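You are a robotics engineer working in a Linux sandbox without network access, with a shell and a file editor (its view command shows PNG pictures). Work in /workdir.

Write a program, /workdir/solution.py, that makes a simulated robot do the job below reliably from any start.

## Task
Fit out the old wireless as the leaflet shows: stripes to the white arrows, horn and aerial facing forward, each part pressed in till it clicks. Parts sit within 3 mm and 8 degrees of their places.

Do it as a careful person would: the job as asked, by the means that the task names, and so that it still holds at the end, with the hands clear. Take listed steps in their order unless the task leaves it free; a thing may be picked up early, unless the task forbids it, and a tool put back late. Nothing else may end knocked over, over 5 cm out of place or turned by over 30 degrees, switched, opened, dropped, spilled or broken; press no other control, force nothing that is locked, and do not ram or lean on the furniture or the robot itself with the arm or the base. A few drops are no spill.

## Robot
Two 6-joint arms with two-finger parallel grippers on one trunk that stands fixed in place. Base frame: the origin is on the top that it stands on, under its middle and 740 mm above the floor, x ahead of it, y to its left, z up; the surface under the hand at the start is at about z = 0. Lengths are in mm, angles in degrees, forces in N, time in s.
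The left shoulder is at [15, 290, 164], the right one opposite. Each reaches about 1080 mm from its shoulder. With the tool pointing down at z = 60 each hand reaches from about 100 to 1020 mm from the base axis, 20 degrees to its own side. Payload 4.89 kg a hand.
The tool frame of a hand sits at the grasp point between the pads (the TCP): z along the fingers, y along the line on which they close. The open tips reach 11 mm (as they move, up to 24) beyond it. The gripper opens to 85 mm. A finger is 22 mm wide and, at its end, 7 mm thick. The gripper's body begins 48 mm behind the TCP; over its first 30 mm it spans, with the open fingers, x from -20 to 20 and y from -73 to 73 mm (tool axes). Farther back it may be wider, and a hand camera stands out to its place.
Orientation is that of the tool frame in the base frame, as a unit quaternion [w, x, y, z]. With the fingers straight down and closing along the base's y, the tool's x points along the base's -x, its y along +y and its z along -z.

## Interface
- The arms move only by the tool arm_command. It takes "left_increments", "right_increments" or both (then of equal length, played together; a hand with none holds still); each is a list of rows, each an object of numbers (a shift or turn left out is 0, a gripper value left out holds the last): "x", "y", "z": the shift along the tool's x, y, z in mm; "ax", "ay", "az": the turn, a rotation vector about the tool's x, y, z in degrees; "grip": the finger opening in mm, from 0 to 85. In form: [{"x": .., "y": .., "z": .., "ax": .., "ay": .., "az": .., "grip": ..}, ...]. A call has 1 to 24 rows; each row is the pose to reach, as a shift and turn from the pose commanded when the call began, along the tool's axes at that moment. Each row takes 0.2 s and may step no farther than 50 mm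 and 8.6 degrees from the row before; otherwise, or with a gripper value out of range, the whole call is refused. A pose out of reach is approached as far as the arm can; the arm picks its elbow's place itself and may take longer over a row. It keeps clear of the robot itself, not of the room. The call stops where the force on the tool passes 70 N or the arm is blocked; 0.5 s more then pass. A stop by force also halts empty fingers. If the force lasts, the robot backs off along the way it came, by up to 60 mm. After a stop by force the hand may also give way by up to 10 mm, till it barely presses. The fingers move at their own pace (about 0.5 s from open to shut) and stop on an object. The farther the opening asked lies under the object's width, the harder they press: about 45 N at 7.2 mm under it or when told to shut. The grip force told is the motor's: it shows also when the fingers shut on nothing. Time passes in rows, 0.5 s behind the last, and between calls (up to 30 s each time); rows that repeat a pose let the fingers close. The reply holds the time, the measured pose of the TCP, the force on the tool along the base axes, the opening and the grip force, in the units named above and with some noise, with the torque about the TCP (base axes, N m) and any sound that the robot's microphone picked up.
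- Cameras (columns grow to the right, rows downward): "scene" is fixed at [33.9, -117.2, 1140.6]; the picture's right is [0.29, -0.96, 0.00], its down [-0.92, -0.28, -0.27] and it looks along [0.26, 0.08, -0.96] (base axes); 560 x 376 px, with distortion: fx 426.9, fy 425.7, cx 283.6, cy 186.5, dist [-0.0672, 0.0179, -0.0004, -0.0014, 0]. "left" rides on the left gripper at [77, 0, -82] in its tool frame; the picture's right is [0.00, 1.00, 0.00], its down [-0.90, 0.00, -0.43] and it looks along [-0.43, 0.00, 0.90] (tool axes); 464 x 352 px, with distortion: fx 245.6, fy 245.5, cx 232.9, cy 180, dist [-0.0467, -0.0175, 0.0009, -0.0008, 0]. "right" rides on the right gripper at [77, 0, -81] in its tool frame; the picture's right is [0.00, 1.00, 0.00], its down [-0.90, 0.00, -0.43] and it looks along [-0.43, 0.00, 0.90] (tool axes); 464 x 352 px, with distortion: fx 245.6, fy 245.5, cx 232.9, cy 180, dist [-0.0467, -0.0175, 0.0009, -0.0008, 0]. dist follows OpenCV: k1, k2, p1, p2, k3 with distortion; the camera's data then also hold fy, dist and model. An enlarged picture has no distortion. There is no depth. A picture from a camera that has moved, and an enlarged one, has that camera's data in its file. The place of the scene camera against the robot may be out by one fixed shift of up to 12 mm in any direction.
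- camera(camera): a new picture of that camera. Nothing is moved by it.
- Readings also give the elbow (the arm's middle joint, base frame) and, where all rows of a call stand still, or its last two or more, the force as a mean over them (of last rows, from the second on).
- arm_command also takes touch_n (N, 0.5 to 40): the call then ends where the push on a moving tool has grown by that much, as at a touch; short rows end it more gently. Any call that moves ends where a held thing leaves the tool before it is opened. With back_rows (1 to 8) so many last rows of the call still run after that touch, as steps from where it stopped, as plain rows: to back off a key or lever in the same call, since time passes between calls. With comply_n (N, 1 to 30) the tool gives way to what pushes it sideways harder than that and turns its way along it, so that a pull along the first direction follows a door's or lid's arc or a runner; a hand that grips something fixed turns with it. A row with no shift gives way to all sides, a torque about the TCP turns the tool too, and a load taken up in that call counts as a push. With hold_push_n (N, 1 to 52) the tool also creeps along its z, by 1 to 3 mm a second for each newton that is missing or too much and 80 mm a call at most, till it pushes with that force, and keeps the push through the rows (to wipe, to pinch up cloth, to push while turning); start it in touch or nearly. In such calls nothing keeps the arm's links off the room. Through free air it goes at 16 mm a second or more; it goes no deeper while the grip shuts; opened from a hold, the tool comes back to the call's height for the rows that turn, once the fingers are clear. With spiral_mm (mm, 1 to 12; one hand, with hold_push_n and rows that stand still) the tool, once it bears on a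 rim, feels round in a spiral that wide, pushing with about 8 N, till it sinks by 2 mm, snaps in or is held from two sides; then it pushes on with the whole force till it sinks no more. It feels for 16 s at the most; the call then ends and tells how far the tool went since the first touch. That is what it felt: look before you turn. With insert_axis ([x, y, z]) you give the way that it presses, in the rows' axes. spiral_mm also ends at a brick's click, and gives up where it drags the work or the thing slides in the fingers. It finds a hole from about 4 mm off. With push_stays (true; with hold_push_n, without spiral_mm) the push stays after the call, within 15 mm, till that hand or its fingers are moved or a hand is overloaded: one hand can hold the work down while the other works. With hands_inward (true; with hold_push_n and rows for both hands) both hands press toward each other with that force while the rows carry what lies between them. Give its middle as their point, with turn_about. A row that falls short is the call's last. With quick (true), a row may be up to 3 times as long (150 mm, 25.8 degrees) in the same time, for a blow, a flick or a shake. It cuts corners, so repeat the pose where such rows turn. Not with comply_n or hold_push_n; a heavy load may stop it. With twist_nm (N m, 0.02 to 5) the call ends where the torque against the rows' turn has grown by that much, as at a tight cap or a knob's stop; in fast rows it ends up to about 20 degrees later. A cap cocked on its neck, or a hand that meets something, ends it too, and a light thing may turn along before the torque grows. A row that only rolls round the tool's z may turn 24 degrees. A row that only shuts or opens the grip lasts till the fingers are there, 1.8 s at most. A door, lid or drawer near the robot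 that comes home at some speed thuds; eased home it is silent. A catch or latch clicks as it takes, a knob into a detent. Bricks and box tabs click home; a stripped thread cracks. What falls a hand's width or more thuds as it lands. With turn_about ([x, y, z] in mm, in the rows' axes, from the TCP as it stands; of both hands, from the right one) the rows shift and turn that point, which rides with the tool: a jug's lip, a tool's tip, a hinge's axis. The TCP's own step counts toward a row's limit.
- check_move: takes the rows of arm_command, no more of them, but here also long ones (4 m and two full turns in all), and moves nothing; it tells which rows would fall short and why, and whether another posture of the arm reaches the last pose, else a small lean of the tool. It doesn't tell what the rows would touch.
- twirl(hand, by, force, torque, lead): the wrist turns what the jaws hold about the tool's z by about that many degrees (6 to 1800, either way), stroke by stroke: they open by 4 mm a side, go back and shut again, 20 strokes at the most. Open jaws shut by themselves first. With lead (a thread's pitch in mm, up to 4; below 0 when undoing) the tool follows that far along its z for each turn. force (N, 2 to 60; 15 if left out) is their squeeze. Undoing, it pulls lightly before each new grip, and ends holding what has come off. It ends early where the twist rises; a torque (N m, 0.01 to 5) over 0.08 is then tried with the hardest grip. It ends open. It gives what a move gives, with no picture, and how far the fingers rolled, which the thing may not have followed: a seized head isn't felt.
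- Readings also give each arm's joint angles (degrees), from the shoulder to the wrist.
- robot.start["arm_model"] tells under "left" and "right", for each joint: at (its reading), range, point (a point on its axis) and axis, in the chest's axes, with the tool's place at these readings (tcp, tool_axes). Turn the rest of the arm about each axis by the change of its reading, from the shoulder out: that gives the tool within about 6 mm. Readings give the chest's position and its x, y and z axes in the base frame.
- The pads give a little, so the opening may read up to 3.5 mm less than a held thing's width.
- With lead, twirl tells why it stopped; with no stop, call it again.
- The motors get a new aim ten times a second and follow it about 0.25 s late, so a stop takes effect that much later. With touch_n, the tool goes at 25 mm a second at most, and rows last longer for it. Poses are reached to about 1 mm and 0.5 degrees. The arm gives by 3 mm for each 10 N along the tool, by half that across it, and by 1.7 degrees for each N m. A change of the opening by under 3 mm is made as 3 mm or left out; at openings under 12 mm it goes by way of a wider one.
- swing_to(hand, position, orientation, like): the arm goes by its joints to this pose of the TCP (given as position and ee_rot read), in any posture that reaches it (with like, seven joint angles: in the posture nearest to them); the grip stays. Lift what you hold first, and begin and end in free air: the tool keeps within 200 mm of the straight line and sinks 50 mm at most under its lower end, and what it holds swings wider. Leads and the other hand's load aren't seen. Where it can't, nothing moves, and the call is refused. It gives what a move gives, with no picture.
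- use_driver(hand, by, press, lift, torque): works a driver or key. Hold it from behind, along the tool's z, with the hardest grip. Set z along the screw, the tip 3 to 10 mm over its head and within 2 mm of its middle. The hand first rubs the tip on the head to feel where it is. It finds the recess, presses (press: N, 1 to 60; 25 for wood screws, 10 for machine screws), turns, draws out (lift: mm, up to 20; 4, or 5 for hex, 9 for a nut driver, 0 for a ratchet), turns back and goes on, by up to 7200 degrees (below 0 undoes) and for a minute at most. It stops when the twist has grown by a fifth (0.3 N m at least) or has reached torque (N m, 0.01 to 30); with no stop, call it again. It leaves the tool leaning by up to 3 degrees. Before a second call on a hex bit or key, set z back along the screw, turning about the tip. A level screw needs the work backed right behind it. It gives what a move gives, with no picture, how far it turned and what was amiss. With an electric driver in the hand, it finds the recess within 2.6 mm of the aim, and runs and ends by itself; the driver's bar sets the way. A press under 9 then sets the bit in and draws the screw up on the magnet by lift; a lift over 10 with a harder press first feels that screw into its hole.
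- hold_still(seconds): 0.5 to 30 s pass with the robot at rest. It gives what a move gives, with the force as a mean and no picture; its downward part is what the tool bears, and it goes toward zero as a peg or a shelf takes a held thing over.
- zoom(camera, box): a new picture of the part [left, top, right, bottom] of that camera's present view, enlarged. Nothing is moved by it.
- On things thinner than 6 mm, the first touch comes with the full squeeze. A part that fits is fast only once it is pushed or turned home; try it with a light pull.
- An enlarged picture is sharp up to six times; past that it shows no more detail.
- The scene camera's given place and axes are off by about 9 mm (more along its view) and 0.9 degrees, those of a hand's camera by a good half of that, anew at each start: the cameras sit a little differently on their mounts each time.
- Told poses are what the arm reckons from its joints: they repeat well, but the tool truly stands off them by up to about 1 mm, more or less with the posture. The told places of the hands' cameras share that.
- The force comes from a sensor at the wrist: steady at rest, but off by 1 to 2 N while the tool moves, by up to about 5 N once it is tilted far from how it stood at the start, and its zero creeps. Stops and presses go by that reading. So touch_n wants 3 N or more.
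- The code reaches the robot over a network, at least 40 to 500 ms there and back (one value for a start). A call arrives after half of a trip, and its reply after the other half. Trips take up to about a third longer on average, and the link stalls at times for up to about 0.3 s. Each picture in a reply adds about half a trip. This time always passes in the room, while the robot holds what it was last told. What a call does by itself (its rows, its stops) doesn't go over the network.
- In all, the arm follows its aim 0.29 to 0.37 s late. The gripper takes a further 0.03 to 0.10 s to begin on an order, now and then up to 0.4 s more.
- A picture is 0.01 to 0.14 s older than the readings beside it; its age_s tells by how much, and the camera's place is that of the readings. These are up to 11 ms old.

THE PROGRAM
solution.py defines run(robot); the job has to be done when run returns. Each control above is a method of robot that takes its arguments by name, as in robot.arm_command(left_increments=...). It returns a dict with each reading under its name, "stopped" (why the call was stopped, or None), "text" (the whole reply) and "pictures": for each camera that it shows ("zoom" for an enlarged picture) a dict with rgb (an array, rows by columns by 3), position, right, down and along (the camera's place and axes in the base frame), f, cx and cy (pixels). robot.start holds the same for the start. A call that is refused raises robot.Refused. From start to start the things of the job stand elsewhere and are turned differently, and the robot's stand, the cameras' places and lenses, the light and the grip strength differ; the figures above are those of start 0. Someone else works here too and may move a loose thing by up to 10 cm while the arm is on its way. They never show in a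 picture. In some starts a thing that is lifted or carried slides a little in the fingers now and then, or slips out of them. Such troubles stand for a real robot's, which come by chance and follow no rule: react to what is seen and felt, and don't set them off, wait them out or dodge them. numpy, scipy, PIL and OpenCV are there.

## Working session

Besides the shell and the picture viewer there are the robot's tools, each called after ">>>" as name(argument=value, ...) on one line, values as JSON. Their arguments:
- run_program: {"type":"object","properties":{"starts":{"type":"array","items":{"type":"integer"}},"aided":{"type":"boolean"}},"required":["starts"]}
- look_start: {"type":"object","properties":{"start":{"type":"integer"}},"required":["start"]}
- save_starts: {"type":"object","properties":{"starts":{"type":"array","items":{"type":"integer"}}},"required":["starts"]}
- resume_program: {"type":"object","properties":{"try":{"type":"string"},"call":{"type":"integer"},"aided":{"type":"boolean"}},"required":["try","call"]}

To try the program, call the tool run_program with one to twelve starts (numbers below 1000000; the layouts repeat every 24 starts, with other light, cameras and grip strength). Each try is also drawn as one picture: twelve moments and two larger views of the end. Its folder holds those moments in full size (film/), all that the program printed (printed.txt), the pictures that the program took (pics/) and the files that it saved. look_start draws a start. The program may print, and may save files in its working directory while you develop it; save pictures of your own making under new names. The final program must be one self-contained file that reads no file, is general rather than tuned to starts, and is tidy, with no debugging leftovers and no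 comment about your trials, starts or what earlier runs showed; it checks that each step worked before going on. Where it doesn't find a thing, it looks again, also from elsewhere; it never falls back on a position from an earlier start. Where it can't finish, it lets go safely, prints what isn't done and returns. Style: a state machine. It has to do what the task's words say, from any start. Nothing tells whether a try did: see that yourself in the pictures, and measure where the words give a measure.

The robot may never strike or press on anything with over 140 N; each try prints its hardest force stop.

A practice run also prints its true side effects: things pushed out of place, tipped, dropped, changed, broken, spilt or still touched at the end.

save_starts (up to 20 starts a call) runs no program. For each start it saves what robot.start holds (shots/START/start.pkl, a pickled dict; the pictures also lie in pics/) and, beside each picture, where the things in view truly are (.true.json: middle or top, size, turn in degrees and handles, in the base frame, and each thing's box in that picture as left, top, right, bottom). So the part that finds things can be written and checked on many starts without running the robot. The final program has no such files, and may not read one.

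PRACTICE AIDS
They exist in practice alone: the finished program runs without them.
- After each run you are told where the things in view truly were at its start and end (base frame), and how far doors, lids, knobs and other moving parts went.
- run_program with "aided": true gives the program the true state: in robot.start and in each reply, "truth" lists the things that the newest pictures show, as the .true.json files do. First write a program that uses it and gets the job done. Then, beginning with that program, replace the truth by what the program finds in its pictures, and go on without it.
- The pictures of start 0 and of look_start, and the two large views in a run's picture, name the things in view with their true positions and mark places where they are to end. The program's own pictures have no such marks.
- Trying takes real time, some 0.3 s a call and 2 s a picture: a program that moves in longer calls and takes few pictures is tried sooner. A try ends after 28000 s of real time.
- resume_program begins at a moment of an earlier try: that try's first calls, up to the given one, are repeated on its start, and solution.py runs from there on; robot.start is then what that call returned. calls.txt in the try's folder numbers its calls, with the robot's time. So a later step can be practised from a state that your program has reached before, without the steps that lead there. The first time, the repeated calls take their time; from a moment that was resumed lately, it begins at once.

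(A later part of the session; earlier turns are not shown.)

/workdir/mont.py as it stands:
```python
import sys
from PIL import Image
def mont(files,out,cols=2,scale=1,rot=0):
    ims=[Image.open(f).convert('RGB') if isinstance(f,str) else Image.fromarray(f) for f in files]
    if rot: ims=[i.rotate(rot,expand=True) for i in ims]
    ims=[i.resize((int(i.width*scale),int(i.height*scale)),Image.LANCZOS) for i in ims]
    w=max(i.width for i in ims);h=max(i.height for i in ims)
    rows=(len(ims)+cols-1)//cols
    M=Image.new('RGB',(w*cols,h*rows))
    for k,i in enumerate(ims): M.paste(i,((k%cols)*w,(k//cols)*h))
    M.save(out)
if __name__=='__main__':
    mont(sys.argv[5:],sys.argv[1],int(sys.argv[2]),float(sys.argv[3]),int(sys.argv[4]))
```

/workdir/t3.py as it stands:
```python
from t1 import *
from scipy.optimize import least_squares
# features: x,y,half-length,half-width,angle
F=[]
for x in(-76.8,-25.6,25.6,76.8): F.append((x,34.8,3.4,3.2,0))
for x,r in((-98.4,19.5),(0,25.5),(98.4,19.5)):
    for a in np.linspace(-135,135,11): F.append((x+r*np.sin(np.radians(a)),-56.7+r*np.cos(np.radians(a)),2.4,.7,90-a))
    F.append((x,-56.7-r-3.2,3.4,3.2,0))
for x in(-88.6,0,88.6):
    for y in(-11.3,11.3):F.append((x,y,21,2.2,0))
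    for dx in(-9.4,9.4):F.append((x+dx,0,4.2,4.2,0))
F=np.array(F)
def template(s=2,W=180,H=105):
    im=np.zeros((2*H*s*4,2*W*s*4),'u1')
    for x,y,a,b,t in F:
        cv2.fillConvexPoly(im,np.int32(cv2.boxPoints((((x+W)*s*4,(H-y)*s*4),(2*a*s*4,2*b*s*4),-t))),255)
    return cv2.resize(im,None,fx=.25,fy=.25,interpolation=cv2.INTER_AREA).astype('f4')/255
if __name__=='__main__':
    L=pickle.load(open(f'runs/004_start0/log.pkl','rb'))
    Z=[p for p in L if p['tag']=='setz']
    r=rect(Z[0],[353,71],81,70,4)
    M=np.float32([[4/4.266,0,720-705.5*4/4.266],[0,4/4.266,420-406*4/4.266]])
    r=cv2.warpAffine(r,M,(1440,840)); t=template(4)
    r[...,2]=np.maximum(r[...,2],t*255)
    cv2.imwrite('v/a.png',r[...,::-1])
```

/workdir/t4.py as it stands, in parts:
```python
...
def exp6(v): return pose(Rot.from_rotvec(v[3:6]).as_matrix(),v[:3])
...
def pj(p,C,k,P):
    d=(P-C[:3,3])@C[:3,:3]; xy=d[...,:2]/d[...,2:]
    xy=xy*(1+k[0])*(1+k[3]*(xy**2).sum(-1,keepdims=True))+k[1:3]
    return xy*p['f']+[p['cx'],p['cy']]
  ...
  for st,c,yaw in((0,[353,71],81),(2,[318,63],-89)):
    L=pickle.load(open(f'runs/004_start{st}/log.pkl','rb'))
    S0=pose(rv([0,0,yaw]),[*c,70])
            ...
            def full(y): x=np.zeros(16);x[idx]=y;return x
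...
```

```bash
cd /workdir; cat > t5.py <<'E'
from t4 import *
res=pickle.load(open('cal0.pkl','rb'))
keys=list(res); n=len(F)
for off in (0,.5,1):
    def unpack(y):
        P=np.c_[F[:,:2],np.zeros(n)]+y[48:].reshape(n,3); return P
    def r(y):
        P=unpack(y); out=[y[48:]*.05]
        for j,k in enumerate(keys):
            x,S,obs=res[k]; S=S@exp6(y[j*12+6:j*12+12])
            for C,f,cx,cy,o in obs:
                out.append(((pj(dict(f=f,cx=cx-off,cy=cy-off),C@exp6(x[:6]+y[j*12:j*12+6]),np.zeros(4),P[o[:,0].astype(int)]@S[:3,:3].T+S[:3,3])-o[:,1:])*330/f).ravel())
        return np.concatenate(out)
    f=least_squares(r,np.zeros(48+3*n),loss='soft_l1',f_scale=.3,x_scale='jac',max_nfev=8)
    print(off,np.sqrt(np.mean(f.fun[3*n:]**2)))
    if off==.5:
        P=unpack(f.x); cal={}
        for j,k in enumerate(keys):
            x,S,obs=res[k]; S=S@exp6(f.x[j*12+6:j*12+12]); cal[k]=(x[:6]+f.x[j*12:j*12+6],S); print(k,cal[k][0][:3].round(2),np.degrees(cal[k][0][3:]).round(2),S[:3,3].round(2),S[:3,2].round(4))
        pickle.dump(cal,open('cal1.pkl','wb'))
        print(P[:4].round(2).tolist()); 
        for a in(4,16,28):
            Q=P[a:a+11];A=np.c_[2*Q[:,:2],np.ones(11)];s=np.linalg.lstsq(A,(Q[:,:2]**2).sum(1),rcond=None)[0]; print(s[:2].round(2),np.sqrt(s[2]+s[0]**2+s[1]**2).round(2),Q[:,2].mean().round(2),P[a+11].round(2))
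        print(P[40:].round(2).tolist())
E
time python3 t5.py
```

```text
0 0.18596876180198896
0.5 0.1441216618385707
(0, 'left') [ 1.09  4.02 14.04] [0.14 0.14 0.23] [353.44  70.34  72.16] [0.0038 0.0012 1.    ]
(0, 'right') [-0.12  2.49  6.87] [ 0.05 -0.34 -0.13] [352.82  70.75  73.22] [0.0065 0.0013 1.    ]
(2, 'left') [ -4.34  -3.96 -12.08] [ 0.09 -0.07 -1.11] [317.7   62.49  72.15] [-2.7e-03  6.0e-04  1.0e+00]
(2, 'right') [ 2.26  1.08 12.39] [-0.19 -0.07  0.6 ] [317.48  62.58  72.28] [-2.5e-03 -8.0e-04  1.0e+00]
[[-77.86, 35.93, -0.07], [-25.97, 35.93, -0.15], [25.97, 35.93, -0.08], [77.9, 35.96, -0.16]]
[-99.82 -57.16] 19.96 -0.03 [-99.8  -79.78   0.11]
[-1.000e-02 -5.717e+01] 25.96 -0.05 [ 0.000e+00 -8.576e+01  1.000e-02]
[ 99.82 -57.15] 19.97 -0.01 [ 99.83 -79.79   0.1 ]
[[-89.96, -10.75, 0.31], [-89.85, 12.2, 0.29], [-99.36, 0.73, -0.01], [-80.4, 0.72, -0.01], [0.02, -10.76, 0.16], [0.02, 12.19, 0.12], [-9.49, 0.73, 0.02], [9.46, 0.74, 0.01], [89.84, -10.76, 0.21], [89.93, 12.19, 0.19], [80.37, 0.71, -0.01], [99.35, 0.73, -0.08]]
1 0.16991040979681737
real	0m16.766s
user	0m22.250s
sys	0m0.166s
```

```bash
cd /workdir
mkdir -p src; cat > src/a_geom.py <<'E'
import cv2
import numpy as np
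from scipy import ndimage
from scipy.optimize import least_squares
from scipy.spatial import ConvexHull
from scipy.spatial.transform import Rotation

# ---------------------------------------------------------------- poses (4 x 4, mm)

X, Y, Z = np.eye(3)


def pose(rot=None, at=(0, 0, 0)):
    t = np.eye(4)
    if rot is not None:
        t[:3, :3] = rot
    t[:3, 3] = at
    return t


def shift(x=0.0, y=0.0, z=0.0):
    return pose(at=(x, y, z))


def turn(axis, degrees):
    return pose(Rotation.from_rotvec(np.radians(degrees) * np.asarray(axis, float)).as_matrix())


def inv(t):
    return pose(t[:3, :3].T, -t[:3, :3].T @ t[:3, 3])


def nudge(v):
    """The pose for a shift v[:3] and a rotation vector v[3:6] in radians."""
    return pose(Rotation.from_rotvec(v[3:6]).as_matrix(), v[:3])


def apply(t, points):
    return np.asarray(points, float) @ t[:3, :3].T + t[:3, 3]


def unit(v):
    v = np.asarray(v, float)
    return v / np.maximum(np.linalg.norm(v, axis=-1, keepdims=True), 1e-9)


def frame(z, y_hint, at=(0, 0, 0)):
    """The pose with this z axis whose y axis lies nearest to the hint."""
    z = unit(z)
    x = np.cross(y_hint, z)
    if np.linalg.norm(x) < 1e-6:
        x = np.cross(np.roll(z, 1) * (1, -1, 2), z)
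    x = unit(x)
    return pose(np.column_stack([x, np.cross(z, x), z]), at)


def angle(a, b):
    return np.degrees(np.arccos(np.clip(unit(a) @ unit(b), -1, 1)))


def gap(a, b):
    """Distance and angle between two poses."""
    cos = (np.trace(a[:3, :3].T @ b[:3, :3]) - 1) / 2
    return np.linalg.norm(a[:3, 3] - b[:3, 3]), np.degrees(np.arccos(np.clip(cos, -1, 1)))


def blend(a, b, share):
    d = inv(a) @ b
    return a @ nudge(np.r_[d[:3, 3], Rotation.from_matrix(d[:3, :3]).as_rotvec()] * share)


def heading(v):
    return np.degrees(np.arctan2(v[1], v[0]))


def wrap(degrees, period=360.0):
    return (degrees + period / 2) % period - period / 2
E
cat > src/b_shape.py <<'E'


# ---------------------------------------------------------------- shapes

def lathe(colour, profile, at=np.eye(4), sides=28):
    """A turned piece from (radius, height) pairs, as a colour and a stack of rings."""
    a = np.arange(sides) * 2 * np.pi / sides
    return colour, apply(at, [np.column_stack([r * np.cos(a), r * np.sin(a), 0 * a + z]) for r, z in profile])


def rod(colour, radius, low, high, at=np.eye(4), sides=28):
    return lathe(colour, [(0, low), (radius, low), (radius, high), (0, high)], at, sides)


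def block(colour, xs, ys, zs, at=np.eye(4)):
    square = np.array([(xs[0], ys[0]), (xs[1], ys[0]), (xs[1], ys[1]), (xs[0], ys[1])], float)
    middle = np.tile(square.mean(0), (4, 1))
    rings = [np.c_[xy, np.full(4, z)] for xy, z in ((middle, zs[0]), (square, zs[0]), (square, zs[1]), (middle, zs[1]))]
    return colour, apply(at, rings)


def tube(colour, path, sides=20):
    """A bent pipe through (y, z, radius) stations in the plane x = 0."""
    path = np.array(path, float)
    centres = np.c_[np.zeros(len(path)), path[:, :2]]
    ways = np.gradient(centres, axis=0)
    return colour, np.array([lathe(colour, [(r, 0)], frame(w, np.cross(w, X), c), sides)[1][0]
                             for c, w, r in zip(centres, ways, path[:, 2])])


class Shape:
    """A rigid thing: its edges and skin for matching pictures, and a distance field."""

    def __init__(self, pieces, cell=1.0):
        self.pieces, self.cell, self._field = pieces, cell, None
        edges, skin = [], []
        for colour, rings in pieces:
            edges += self._edges(COLOURS.index(colour), rings)
            skin.append(self._skin(COLOURS.index(colour), rings))
        self.edge_at, self.edge_way, self.edge_faces, self.edge_sides, self.edge_colour = \
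            (np.concatenate(column) for column in zip(*edges))
        self.edge_sharp = (self.edge_faces[:, 0] * self.edge_faces[:, 1]).sum(1) < 0.6
        self.skin_at, self.skin_normal, self.skin_area, self.skin_colour = \
            (np.concatenate(column) for column in zip(*skin))
        corners = np.concatenate([rings.reshape(-1, 3) for _, rings in pieces])
        self.low, self.high = corners.min(0), corners.max(0)
        self.middle = (self.low + self.high) / 2
        self.reach = np.linalg.norm(corners - self.middle, axis=1).max()
        self.corners = corners[ConvexHull(corners).vertices]

    @staticmethod
    def _faces(rings):
        after = np.roll(rings, -1, 1)
        normals = np.cross(after[1:] - rings[:-1], rings[1:] - after[:-1])
        return after, normals / 2, (rings[1:] + rings[:-1] + after[1:] + after[:-1]) / 4

    def _edges(self, colour, rings):
        after, normals, centres = self._faces(rings)
        normals, found = unit(normals), []
        along = (rings[:-1], rings[1:], normals, np.roll(normals, 1, 1), centres, np.roll(centres, 1, 1))
        around = (rings[1:-1], after[1:-1], normals[:-1], normals[1:], centres[:-1], centres[1:])
        for group in (along, around):
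            a, b, n1, n2, c1, c2 = (v.reshape(-1, 3) for v in group)
            count = np.ceil(np.linalg.norm(b - a, axis=1) / 2.5).astype(int) * ((n1 * n2).sum(1) < 0.9999)
            i = np.repeat(np.arange(len(a)), count)
            share = (np.arange(len(i)) - np.repeat(np.cumsum(count) - count, count) + 0.5) / count[i]
            sides = np.stack([c1, c2], 1) - ((a + b) / 2)[:, None]
            found.append((a[i] + (b - a)[i] * share[:, None], (b - a)[i] / count[i, None],
                          np.stack([n1, n2], 1)[i], unit(sides)[i], np.full(len(i), colour)))
        return found

    def _skin(self, colour, rings):
        after, normals, _ = self._faces(rings)
        a, b, c, d, normals = (v.reshape(-1, 3) for v in (rings[:-1], after[:-1], rings[1:], after[1:], normals))
        area = np.linalg.norm(normals, axis=1)
        count = int(np.clip(area.sum() / 12, 12, 1500))
        steps = (np.arange(count) + 0.5)[:, None]
        i = np.searchsorted(np.cumsum(area), steps[:, 0] * area.sum() / count)
        u, v = steps * 0.7549 % 1, steps * 0.5698 % 1
        points = (a[i] * (1 - u) + b[i] * u) * (1 - v) + (c[i] * (1 - u) + d[i] * u) * v
        return points, unit(normals[i]), np.full(count, area.sum() / count), np.full(count, colour)

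    def _build_field(self):
        self.origin = self.low - 12 * self.cell
        inside = np.zeros(np.ceil((self.high - self.low) / self.cell).astype(int) + 25, bool)
        for _, rings in self.pieces:
            for pair in zip(rings[:-1], rings[1:]):
                points = np.concatenate(pair)
                if np.linalg.svd(points - points.mean(0))[1][2] < 0.01:
                    continue
                planes = np.unique(ConvexHull(points).equations.round(4), axis=0)
                box = tuple(slice(int(a), int(b) + 2) for a, b in
                            zip(*((np.array([points.min(0), points.max(0)]) - self.origin) / self.cell)))
                cells = np.moveaxis(np.mgrid[box], 0, -1) * self.cell + self.origin
                inside[box] |= (cells @ planes[:, :3].T + planes[:, 3]).max(-1) <= 0.01
        field = np.where(inside, 0.5 - ndimage.distance_transform_edt(inside), ndimage.distance_transform_edt(~inside) - 0.5)
        self._field = (field * self.cell).astype(np.float32)

    def distance(self, points):
        """Signed distance from points in the shape's own frame to its skin."""
        if self._field is None:
            self._build_field()
        cells = (points - self.origin) / self.cell
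        near = np.clip(np.rint(cells), 0, np.array(self._field.shape) - 1).astype(int)
        beyond = np.maximum(np.abs(cells - near) - 0.5, 0)
        beyond = np.sqrt((beyond * beyond).sum(-1)) * self.cell
        value = self._field[near[..., 0], near[..., 1], near[..., 2]]
        return np.where(beyond > 0, np.hypot(value, beyond + 0.5 * np.minimum(beyond, 24 * self.cell)), value)

    def hides(self, place, points, eye, depth=0.9):
        """Which points (base frame) this shape, standing at place, hides from the eye."""
        back = inv(place)
        points, eye = apply(back, points), apply(back, eye)
        rays = unit(eye - points)
        nearest = ((self.middle - points) * rays).sum(1)
        miss = np.linalg.norm(points + rays * nearest[:, None] - self.middle, axis=1)
        half = np.sqrt(np.maximum(self.reach ** 2 - miss ** 2, 0))
        run, end = np.maximum(nearest - half, 1.0), np.minimum(nearest + half, np.linalg.norm(eye - points, axis=1) - 25)
        hidden, live = np.zeros(len(points), bool), np.flatnonzero((half > 0) & (run < end))
        while len(live):
            clear = self.distance(points[live] + rays[live] * run[live, None])
            hidden[live] = clear < -depth * self.cell
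            run[live] += np.maximum(clear, 2.0 * self.cell)
            live = live[~hidden[live] & (run[live] < end[live])]
        return hidden
E
cat > dev.py <<'E'
import glob,pickle,sys,os,time
HERE=os.path.dirname(os.path.abspath(__file__))
for _f in sorted(glob.glob(HERE+'/src/*.py')): exec(compile(open(_f).read(),_f,'exec'))
from mont import mont
np.set_printoptions(suppress=True,precision=2,linewidth=160)
def draw(view,things,scale=2,crop=None,colour=(0,255,0),blockers=()):
    im=cv2.resize(view.rgb,None,fx=scale,fy=scale,interpolation=cv2.INTER_CUBIC); all_=[]
    for shape,place in things:
        o=outline(view,shape,place,blockers); uv=view.pixels(o[0])
        for u in (uv+.5)*scale-.5: cv2.circle(im,tuple(np.rint(u).astype(int).tolist()),1,colour,-1)
        all_.append(view.pixels(apply(place,shape.corners)))
    if crop:
        a=np.concatenate(all_)*scale; c=(a.min(0)+a.max(0))/2; r=(a.max(0)-a.min(0)).max()*.58
        M=np.float32([[crop/2/r,0,-(c[0]-r)*crop/2/r],[0,crop/2/r,-(c[1]-r)*crop/2/r]]); im=cv2.warpAffine(im,M,(crop,crop),flags=cv2.INTER_LINEAR)
    return im
E
cat > src/c_models.py <<'E'


COLOURS = ["other", "brown", "blue", "red", "yellow", "green", "brass", "black", "cream", "white", "steel", "wood"]


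def valve_shape(bulb, p=(13, 12, 38, 11.8, 13.5, 16, 17.3, 16, 11, 90)):
    pins = [rod("steel", 1.7, 0, p[1], shift(x, y), 10) for x, y in ((0, 8.2), (0, -6.2), (7.4, -0.4), (-7.4, -0.4))]
    return Shape([rod("brown", p[0], p[1], p[2]),
                  lathe(bulb, [(p[3], p[2]), (p[4], 50), (p[5], 62), (p[6], 72), (p[7], 80), (p[8], 87), (2.5, p[9]), (0.8, 95)])])
E
cat > src/d_view.py <<'E'


# ---------------------------------------------------------------- pictures

class View:
    """A hand camera's picture, free of distortion, with the camera's corrected place."""

    def __init__(self, picture, mount):
        self.rgb, self.f = picture["rgb"], float(picture["f"])
        self.centre = np.array([picture["cx"], picture["cy"]]) - 0.5
        if picture.get("dist") is not None:
            lens = np.array([[self.f, 0, self.centre[0]], [0, picture["fy"], self.centre[1]], [0, 0, 1]])
            self.rgb = cv2.undistort(self.rgb, lens, np.asarray(picture["dist"], float))
        self.told = frame(picture["along"], picture["down"], picture["position"])
        self.set_mount(mount)
        self.size = np.array(self.rgb.shape[1::-1])
        self.tone = np.log(cv2.GaussianBlur(self.rgb.astype(np.float32), (0, 0), 0.7) + 24)

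    def set_mount(self, mount):
        self.place = self.told @ mount
        self.eye = self.place[:3, 3]

    def depth(self, points):
        return (points - self.eye) @ self.place[:3, 2]

    def pixels(self, points):
        local = (points - self.eye) @ self.place[:3, :3]
        return local[..., :2] / np.maximum(local[..., 2:], 1.0) * self.f + self.centre

    def rays(self, pixels):
        flat = (np.asarray(pixels, float) - self.centre) / self.f
        return unit(flat @ self.place[:3, :2].T + self.place[:3, 2])

    def on_level(self, pixels, z):
        rays = self.rays(pixels)
        return self.eye + rays * (z - self.eye[2]) / np.minimum(rays[..., 2:], -0.02)

    def shows(self, pixels, rim=2):
        return ((pixels >= rim) & (pixels <= self.size - 1 - rim)).all(-1)


def sample(image, pixels):
    """Values of an image at a grid (rows, columns, 2) of sub-pixel places."""
    pixels = np.asarray(pixels, np.float32)
    return cv2.remap(image, pixels[..., 0], pixels[..., 1], cv2.INTER_LINEAR, borderMode=cv2.BORDER_REPLICATE)


def unhidden(view, points, blockers):
    free = view.shows(view.pixels(points))
    for shape, place in blockers:
        free[free] = ~shape.hides(place, points[free], view.eye)
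    return free


def outline(view, shape, place, blockers=()):
    """The shape's visible edge points, with outward normals in the picture, lengths, colours and kinds."""
    eye = apply(inv(place), view.eye)
    facing = np.einsum("nki,ni->nk", shape.edge_faces, unit(eye - shape.edge_at))
    rim = (facing > 0).sum(1) == 1
    i = np.flatnonzero(rim | (shape.edge_sharp & (facing > 0.12).all(1)))
    points = apply(place, shape.edge_at[i])
    free = unhidden(view, points, [(shape, place), *blockers])
    i, points = i[free], points[free]
    pixels = view.pixels(points)
    way = view.pixels(points + shape.edge_way[i] @ place[:3, :3].T) - pixels
    normals = unit(way[:, ::-1] * (1, -1))
    inner = view.pixels(points + shape.edge_sides[i, facing[i].argmax(1)] @ place[:3, :3].T) - pixels
    normals *= np.where((inner * normals).sum(1) > 0, -1, 1)[:, None]
    return points, normals, np.linalg.norm(way, axis=1) * view.depth(points) / view.f, shape.edge_colour[i], rim[i]
E
cat > t6.py <<'E'
from dev import *
cal=pickle.load(open('cal1.pkl','rb'))
def views(st,tag):
    L=pickle.load(open(f'runs/004_start{st}/log.pkl','rb'))
    return [View(p,nudge(cal[st,p['hand']][0])) for p in L if p['tag']==tag]
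def lines(view,shape,place,reach,K=41):
    P,n,w,col,rim=outline(view,shape,place)
    sc=view.f/view.depth(P); d=np.linspace(-reach,reach,K)
    uv=view.pixels(P)[:,None]+n[:,None]*(sc[:,None]*d)[...,None]
    a=sample(view.tone,uv+n[:,None]*.8);b=sample(view.tone,uv-n[:,None]*.8)
    g=np.linalg.norm(a-b,axis=-1); g=g**2/(g+.15)
    g=g**3; g=g/(g.max(1,keepdims=True)+1e-4)
    return P,n,w,sc,d,g
def fit0(V,make,p,place,reaches=(6,4,2,1.5),freep=False,prior=1e-3):
    p=np.array(p,float)
    for reach in reaches:
        shape=make(p); c=apply(place,shape.middle); Js=[];G=[];W=[]
        if freep:
            alts=[make(p+np.eye(len(p))[k]*.01) for k in range(len(p))]
        for v in V:
            P,n,w,sc,d,g=lines(v,shape,place,reach)
            if not len(P): continue
            N=unit(np.cross(v.rays(v.pixels(P)),np.cross(n@v.place[:3,:2].T,v.place[:3,2])))
            N*=np.sign(((N@v.place[:3,:2])*n).sum(1))[:,None]
            J=np.c_[N,np.cross(P-c,N)/50]
            if freep:
                from scipy.spatial import cKDTree
                loc=apply(inv(place),P); i=cKDTree(shape.edge_at).query(loc)[1]
                J=np.c_[J,np.array([((a.edge_at[i]-shape.edge_at[i])@place[:3,:3].T*N).sum(1)/.01 if len(a.edge_at)==len(shape.edge_at) else np.zeros(len(i)) for a in alts]).T]
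            Js.append(J);G.append(g);W.append(w)
        J=np.concatenate(Js);G=np.concatenate(G);W=np.concatenate(W);x=np.zeros(J.shape[1])
        for s in np.geomspace(reach*.7,reach*.2,12):
            q=G*np.exp(-.5*((d-(J@x)[:,None])/s)**2); t=q.sum(1); m=(q*d).sum(1)/(t+1e-9); w=W*t/(t+.3)
            x=np.linalg.solve(J.T@(J*w[:,None])+np.eye(len(x))*prior*w.sum(),J.T@(w*m))
        place=shift(*c)@nudge(np.r_[x[:3],x[3:6]/50])@shift(*-c)@place
        if freep: p=p+x[6:]
    return place,p,(w.sum()/W.sum())
def ortho(view,place,xr,zr,s=8,plane='xz',off=0):
    A,B=np.meshgrid(np.arange(*xr,1/s),np.arange(zr[1],zr[0],-1/s))
    P=np.stack({'xz':[A,A*0+off,B],'yz':[A*0+off,A,B],'xy':[A,B,A*0+off]}[plane],-1)
    im=sample(view.rgb,view.pixels(apply(place,P))).copy()
    for a in range(int(np.ceil(xr[0]/10))*10,int(xr[1]),10):
        u=int((a-xr[0])*s); im[::4,u]=(0,255,255); cv2.putText(im,str(a),(u+2,12),0,.4,(0,255,255))
    for b in range(int(np.ceil(zr[0]/10))*10,int(zr[1]),10):
        u=min(int((zr[1]-b)*s),len(im)-1); im[u,::4]=(0,255,255); cv2.putText(im,str(b),(2,u-2),0,.4,(0,255,255))
    return im
if __name__=='__main__':
    V=views(0,'valve')[0::2]
    mk=lambda p:valve_shape('blue',p); p0=(13, 12, 38, 11.8, 13.5, 16, 17.3, 16, 11, 90)
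    a=np.radians(77);T=frame([np.cos(a),np.sin(a),.07],Z,[302,401,27])@shift(z=-47.5)
    t=time.time();T,p,q=fit0(V,mk,p0,T);print(time.time()-t,q)
    T,p,q=fit0(V,mk,np.array(p0)+.013,T,(2,1.5,1.5,1),True);print(p,q,apply(T,[0,0,47.5]),T[:3,2])
    ims=[]
    for v in V:
        ims.append(ortho(v,frame(T[:3,2],T[:3,3]-v.eye,T[:3,3]),(-22,22),(-5,100),8))
    mont(ims,'v/a.png',5)
E
python3 t6.py
```

```text
0.4106473922729492 0.7706818238877625
[12.63 11.07 37.02 12.01 14.58 16.88 16.89 15.21  9.53 91.03] 0.8295398930279749 [302.5  400.77  27.15] [0.24 0.96 0.1 ]
```

View /workdir/v/a.png

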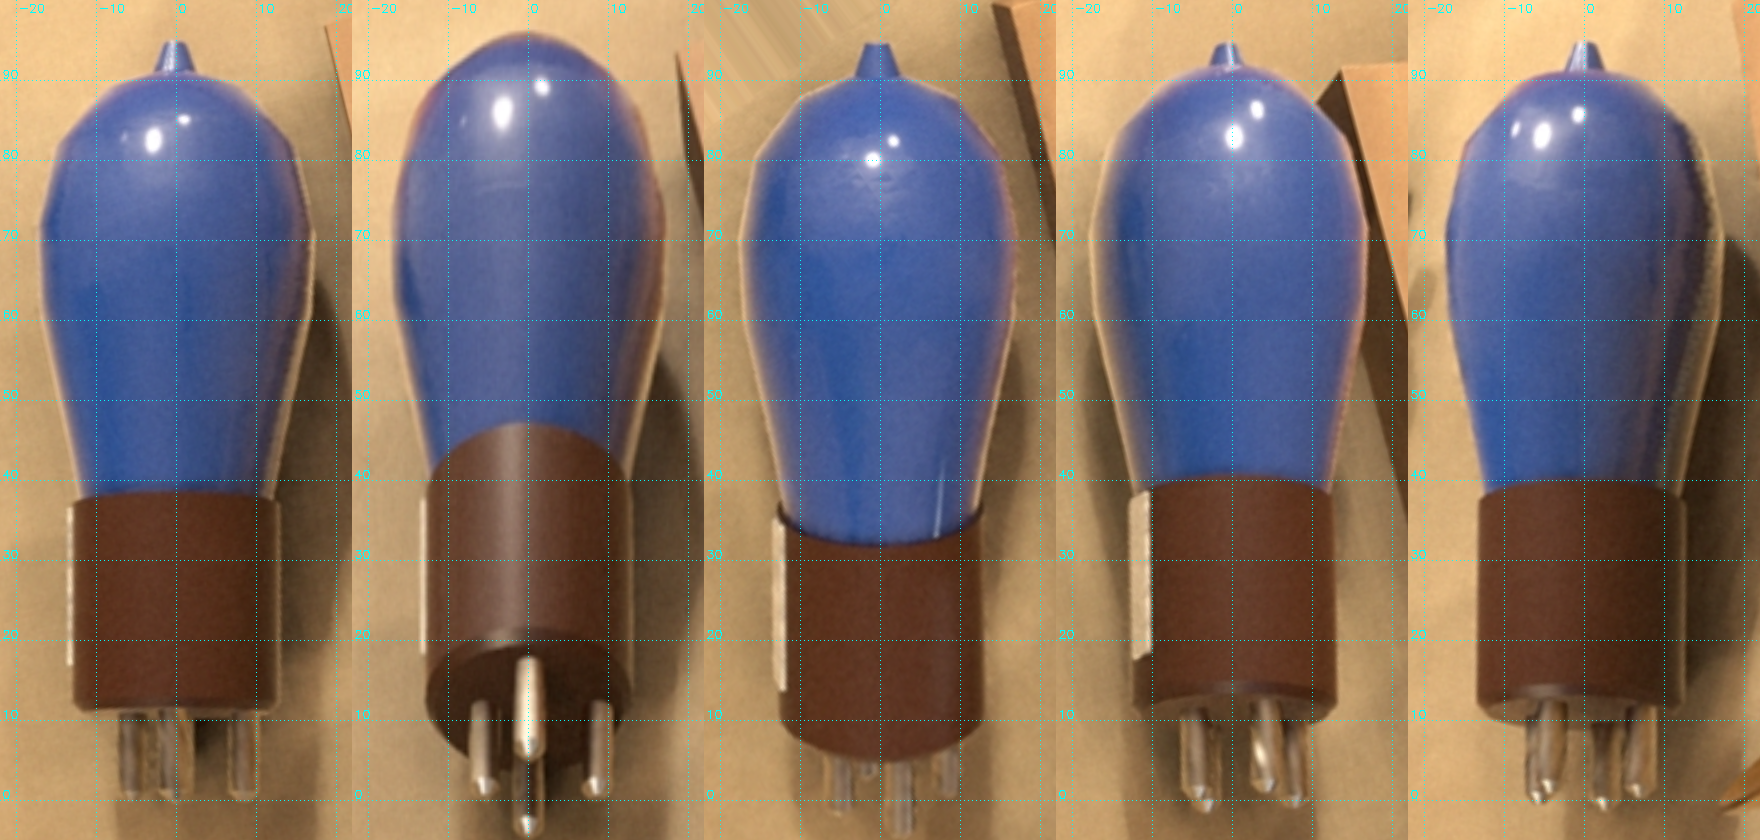

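```bash
cd /workdir; cat > t7.py <<'E'
from t6 import *
def tri(V,uv):
    A=np.zeros((3,3));b=np.zeros(3)
    for v,u in zip(V,uv):
        r=v.rays(u);M=np.eye(3)-np.outer(r,r);A+=M;b+=M@v.eye
    return np.linalg.solve(A,b)
if __name__=='__main__':
    V=views(0,'horn')[1:]
    k=1/.9
    tip=tri(V[:3],np.array([[339,402-318],[475-417,443-318],[1013-834,323-318]])*k)
    drv=tri(V,np.array([[292,435-318],[529-417,450-318],[1028-834,388-318],[1507-1251,530-318]])*k)
    mouth=tri(V[:3],np.array([[188,565-318],[701-417,462-318],[1104-834,537-318]])*k)
    T=frame(drv-tip,tip-mouth,tip)
    mk=lambda p:Shape([rod('steel',p[0],0,p[1]),rod('black',p[2],p[1],p[3]),lathe('brass',[(0,0),(p[4],0),(p[4]-4,4)],shift(0,p[5],p[6])@turn(X,p[7]))])
    m=apply(inv(T),mouth);print(m)
    p=[4.51,16.1,16.1,38.1,42.1,m[1],m[2],-100]
    T,p,q=fit0(V,mk,p,T,(6,4,3,2,2,1.5,1.5,1),True,1e-4);print(p,q,T)
    pickle.dump(T,open('horn0.pkl','wb'))
    mont([ortho(V[0],T,(-60,50),(-5,180),5,'yz'),ortho(V[3],T,(-60,50),(-5,180),5,'yz'),draw(V[1],[(mk(p),T)],crop=550)],'v/a.png',3)
    ims=[]
    V=views(0,'aerial'); T=shift(430,-250,16)@turn(Z,-70)
    ims+=[ortho(V[3],T,(-55,55),(-5,195),4.5),ortho(V[1],T,(-55,55),(-5,195),4.5),ortho(V[2],T,(-20,20),(-5,195),4.5,'yz')]
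    V=views(0,'coil'); T=shift(330,-175,14)@turn(Z,-90)
    T2=frame([np.cos(np.radians(-68)),np.sin(np.radians(-68)),0],Z,[395,-142,20])@shift(z=-36.5)
    ims+=[np.vstack([ortho(V[11],T,(-40,40),(-5,95),5,'xz',-8),ortho(V[0],T2,(-40,40),(-5,75),5,'xz',0)])]
    mont(ims,'v/b.png',4)
E
python3 t7.py
```

```text
[ -0.   -27.02 124.95]
[  3.5   19.54  16.21  44.37  41.68 -24.14 127.13 -94.66] 0.8487349757914356 [[  0.01   0.32   0.95 260.83]
 [ -0.57  -0.78   0.27 291.67]
 [  0.82  -0.54   0.17  26.05]
 [  0.     0.     0.     1.  ]]
```

View /workdir/v/a.png

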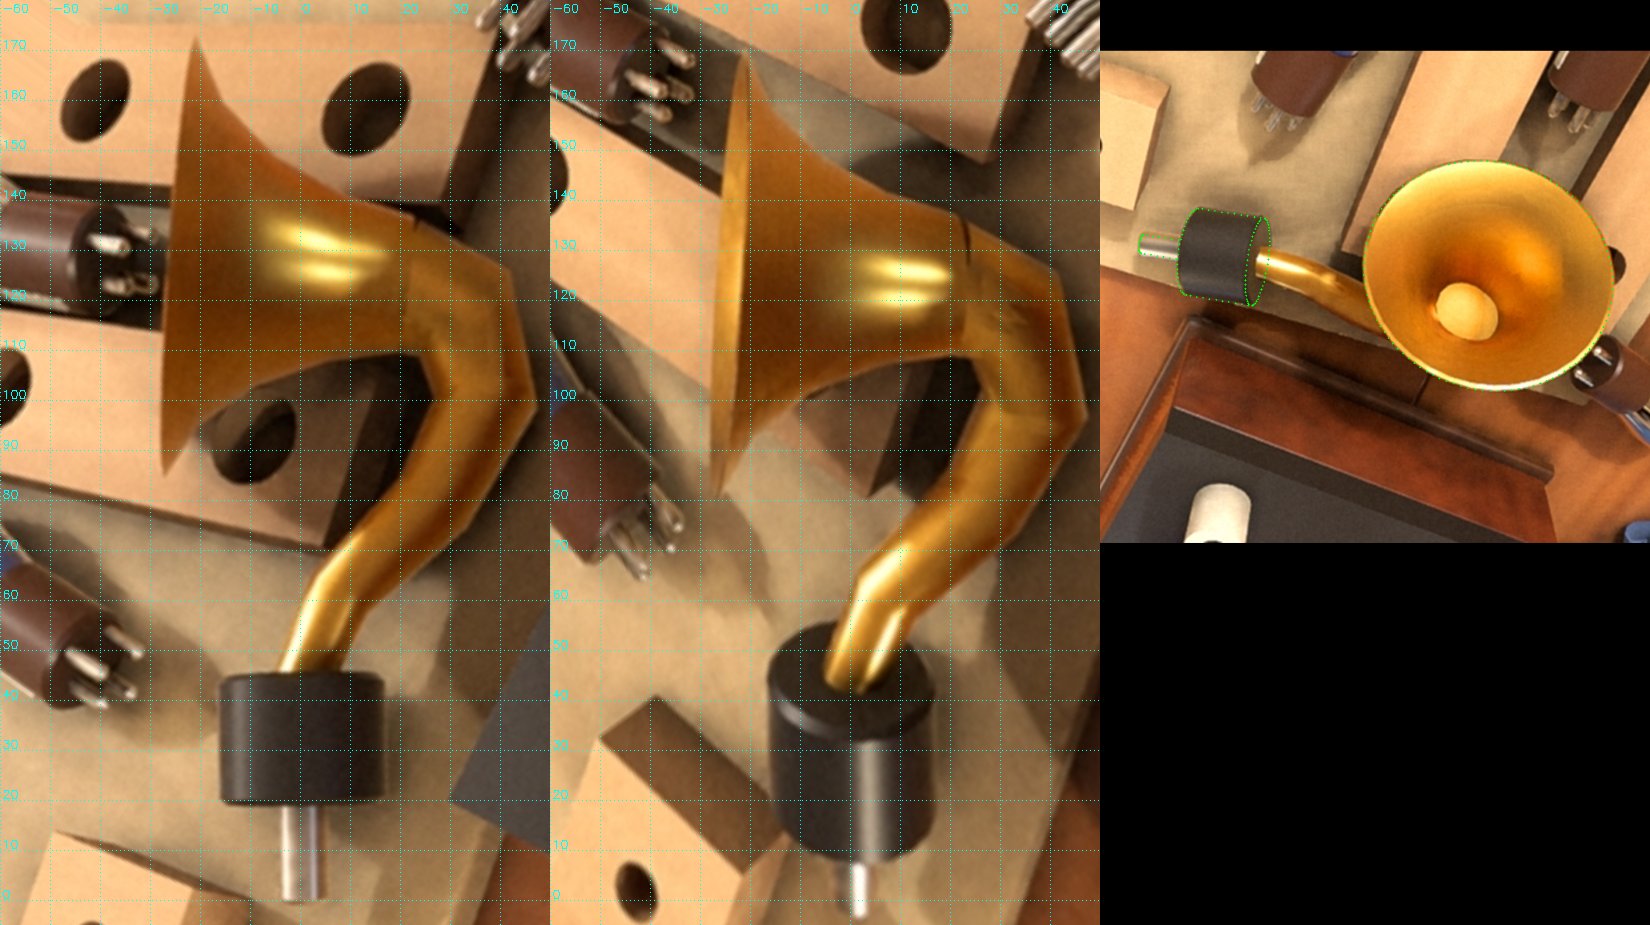

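View /workdir/v/b.png

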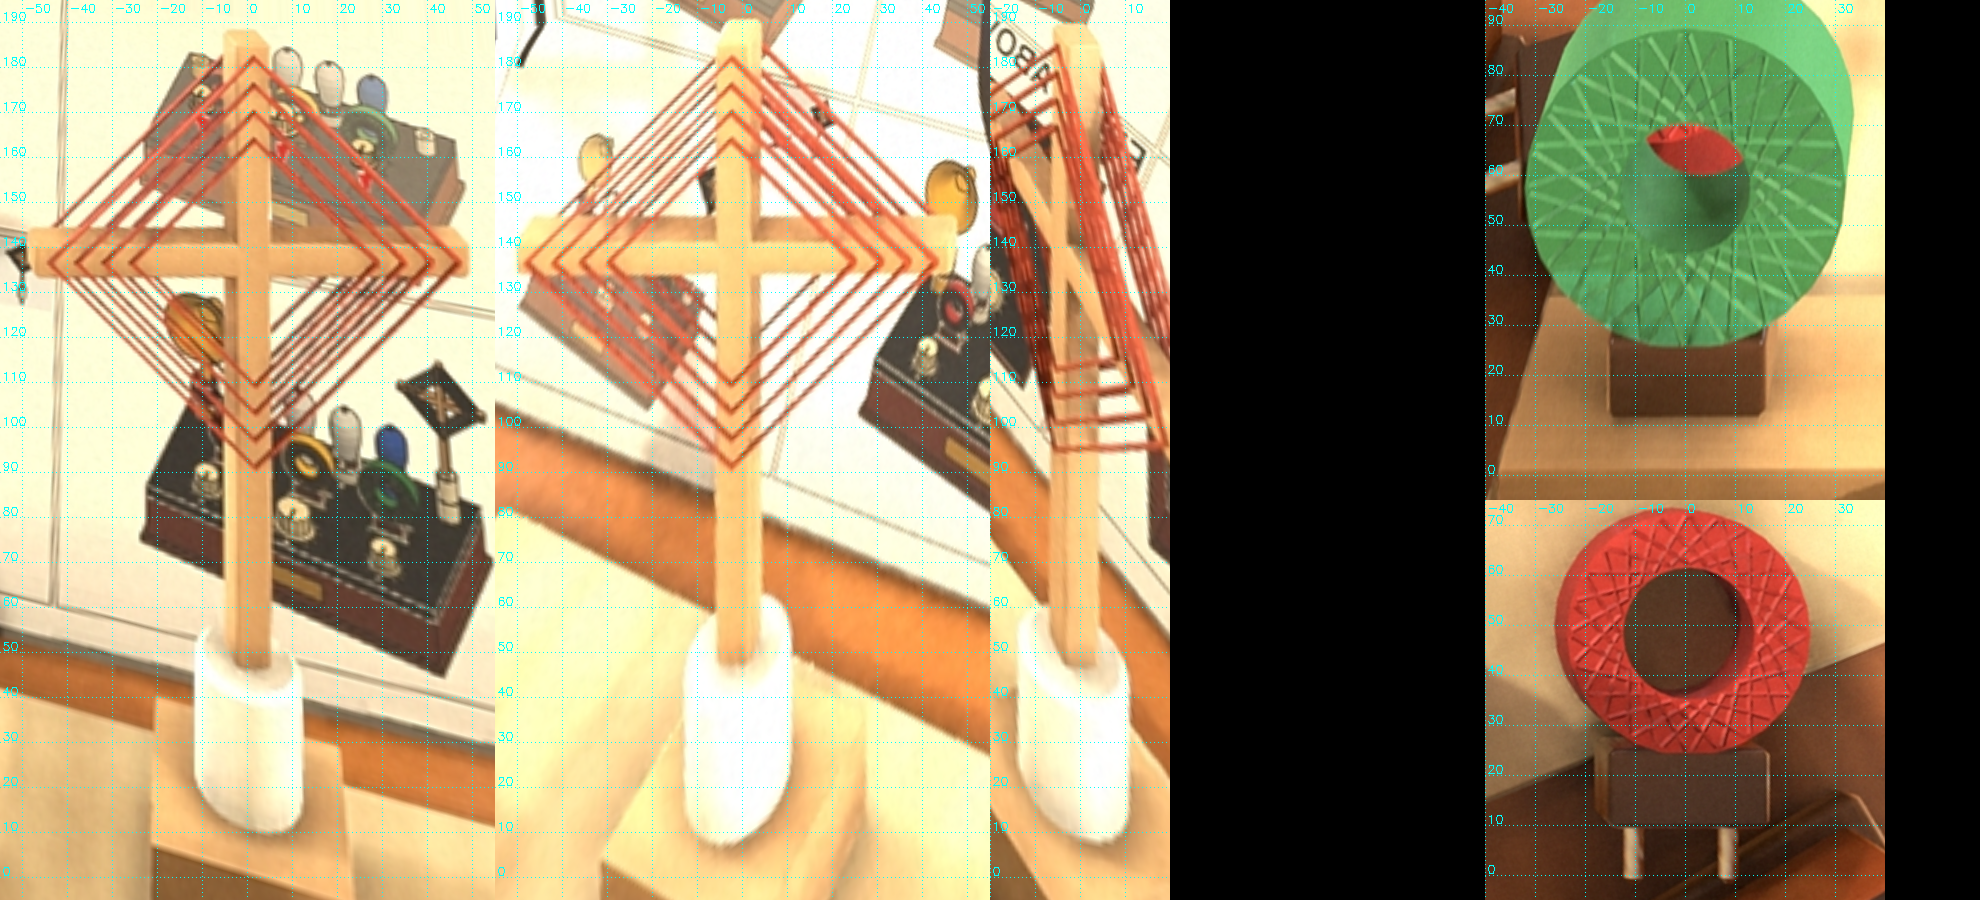

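```bash
cd /workdir; cat > t8.py <<'E'
from t7 import *
ims=[]
V=views(0,'horn'); T=pickle.load(open('horn0.pkl','rb'))
def mk(p):
    return Shape([rod('steel',4,0,20),lathe('black',[(0,20),(16,20),(16,42.5),(14.5,44),(0,44)]),
      tube('brass',[(0,44,p[0]),p[1:4],p[4:7],p[7:10],p[10:13],(22,123,13)]),
      lathe('brass',[(p[13],0),(p[14],15),(p[15],28),(p[16],38),(42,p[17]),(30,38.01)],shift(0,22,p[18])@turn(X,p[19]))])
p=np.array([6,7,62,7,26,80,8.5,36,100,10,33,118,11.5,13,17,22.5,31,46.5,123,85])+.013
T,p,q=fit0(V,mk,p,T,(3,2,2,1.5,1.5,1),True,3e-4);print('horn',p,q,apply(T,mk(p).middle),mk(p).high-mk(p).low)
ims+=[draw(v,[(mk(p),T)],crop=400) for v in V[:4]]
V=views(0,'knob')
mk=lambda p:Shape([lathe('cream',[(0,0),(p[0],0),(p[0],p[1]),(p[2],p[3]),(p[4],p[5]),(0,p[5])])])
for vs,T,p in((V[0::2],shift(290,-236,12),[16,2,13,4,12.5,22]),(V[1::2],frame([-.47,0,.88],Y,[181,-324,20])@shift(z=-11),[22,2,18,4,17.5,22])):
    p=np.array(p)+.013
    T,p,q=fit0(vs,mk,p,T,(4,3,2));T,p,q=fit0(vs,mk,p,T,(2,2,1.5,1.5,1),True,3e-4);print('knob',p,q,T[:3,3],T[:3,2])
    ims+=[draw(v,[(mk(p),T)],crop=400) for v in vs[2:4]]
V=views(0,'coil')
mk=lambda p:Shape([block('brown',(-p[0],p[0]),(-p[1],p[1]),(p[2],26)),lathe('red',[(p[3],-p[4]),(p[5],-p[4]),(p[5],p[4]),(p[3],p[4]),(p[3],-p[4])],shift(z=p[6])@turn(X,90))]+[rod('steel',2,0,12,shift(x),10) for x in(-9.5,9.5)])
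for vs,T,p in((V[0::3][:3],frame([np.cos(np.radians(-68)),np.sin(np.radians(-68)),0],Z,[395,-142,20])@shift(z=-36.5),[16,8,12,12,8,24,49]),(V[2::3],shift(330,-175,14)@turn(Z,-90),[16,8,12,12,8,32,57])):
    p=np.array(p)+.013
    T,p,q=fit0(vs,mk,p,T,(4,3,2));T,p,q=fit0(vs,mk,p,T,(2,2,1.5,1.5,1),True,3e-4);print('coil',p,q,T[:3,3],T[:3,2])
    ims+=[draw(v,[(mk(p),T)],crop=400) for v in vs[1:3]]
V=[v for v in views(2,'setq')]; S=cal[2,'left'][1]@shift(y=.73)
for name,x,y,p in(('hornpost',-138,58,[11,22,4.5]),('aerialpost',138,58,[11,22,4.5]),('cup',26,58,[17,14,14.5]),('spindle',0,-58,[3,12,.01])):
    mk=lambda p:Shape([lathe('brass',[(p[0],0),(p[0],p[1]),(p[2],p[1]),(p[2],p[1]-3)])]); T=S@shift(x,y,0)
    T,p,q=fit0(V,mk,np.array(p)+.013,T,(3,2,2,1.5,1),True,3e-4); print(name,p,q,apply(inv(S)@T,[0,0,p[1]]))
V=views(0,'coils')+views(0,'valves')+views(2,'coils')+views(2,'valves')
mont(ims,'v/a.png',4)
v=views(2,'valves')[0]; w=views(2,'coils')[0]
mont([ortho(v,shift(340,388,0)@turn(Z,-88),(-130,130),(-160,160),2.6,'xy',26),ortho(w,shift(330,-250,0)@turn(Z,-90),(-130,130),(-160,160),2.6,'xy',26)],'v/b.png',2)
E
python3 t8.py
```

```text
horn [  4.5   10.74  62.79   6.45  29.69  81.24   8.66  38.62  99.99  10.21  34.83 114.62  11.83  13.42  16.9   22.63  30.    43.77 122.28  83.56] 0.8477034999876623 [344.79 307.08  34.94] [ 84.    74.91 168.92]
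knob [16.19 -2.32 14.43  3.75 12.88 20.01] 0.6108297179086389 [ 288.94 -235.85   14.82] [-0.03 -0.03  1.  ]
knob [21.92  2.97 18.31  6.12 17.66 21.05] 0.49143614031781696 [ 185.16 -323.63   11.73] [-0.49 -0.04  0.87]
coil [15.93  7.01 10.93 12.57  7.32 23.91 49.12] 0.6800794455200588 [ 380.04 -109.12   22.39] [ 0.38 -0.92 -0.01]
coil [14.95  8.06 11.51 12.99  7.68 31.77 56.08] 0.6816432788740772 [ 328.29 -174.98   16.32] [ 0.01 -0.    1.  ]Traceback (most recent call last):
  File "/workdir/t8.py", line 26, in <module>
    T,p,q=fit0(V,mk,np.array(p)+.013,T,(3,2,2,1.5,1),True,3e-4); print(name,p,q,apply(inv(S)@T,[0,0,p[1]]))
          ~~~~^^^^^^^^^^^^^^^^^^^^^^^^^^^^^^^^^^^^^^^^^^^^^^^^^
  File "/workdir/t6.py", line 21, in fit0
    P,n,w,sc,d,g=lines(v,shape,place,reach)
                 ~~~~~^^^^^^^^^^^^^^^^^^^^^
  File "/workdir/t6.py", line 10, in lines
    a=sample(view.tone,uv+n[:,None]*.8);b=sample(view.tone,uv-n[:,None]*.8)
  File "/workdir/src/d_view.py", line 45, in sample
    return cv2.remap(image, pixels[..., 0], pixels[..., 1], cv2.INTER_LINEAR, borderMode=cv2.BORDER_REPLICATE)
           ~~~~~~~~~^^^^^^^^^^^^^^^^^^^^^^^^^^^^^^^^^^^^^^^^^^^^^^^^^^^^^^^^^^^^^^^^^^^^^^^^^^^^^^^^^^^^^^^^^^
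cv2.error: OpenCV(4.12.0) /io/opencv/modules/imgproc/src/imgwarp.cpp:1703: error: (-215:Assertion failed) !_map1.empty() in function 'remap'
```

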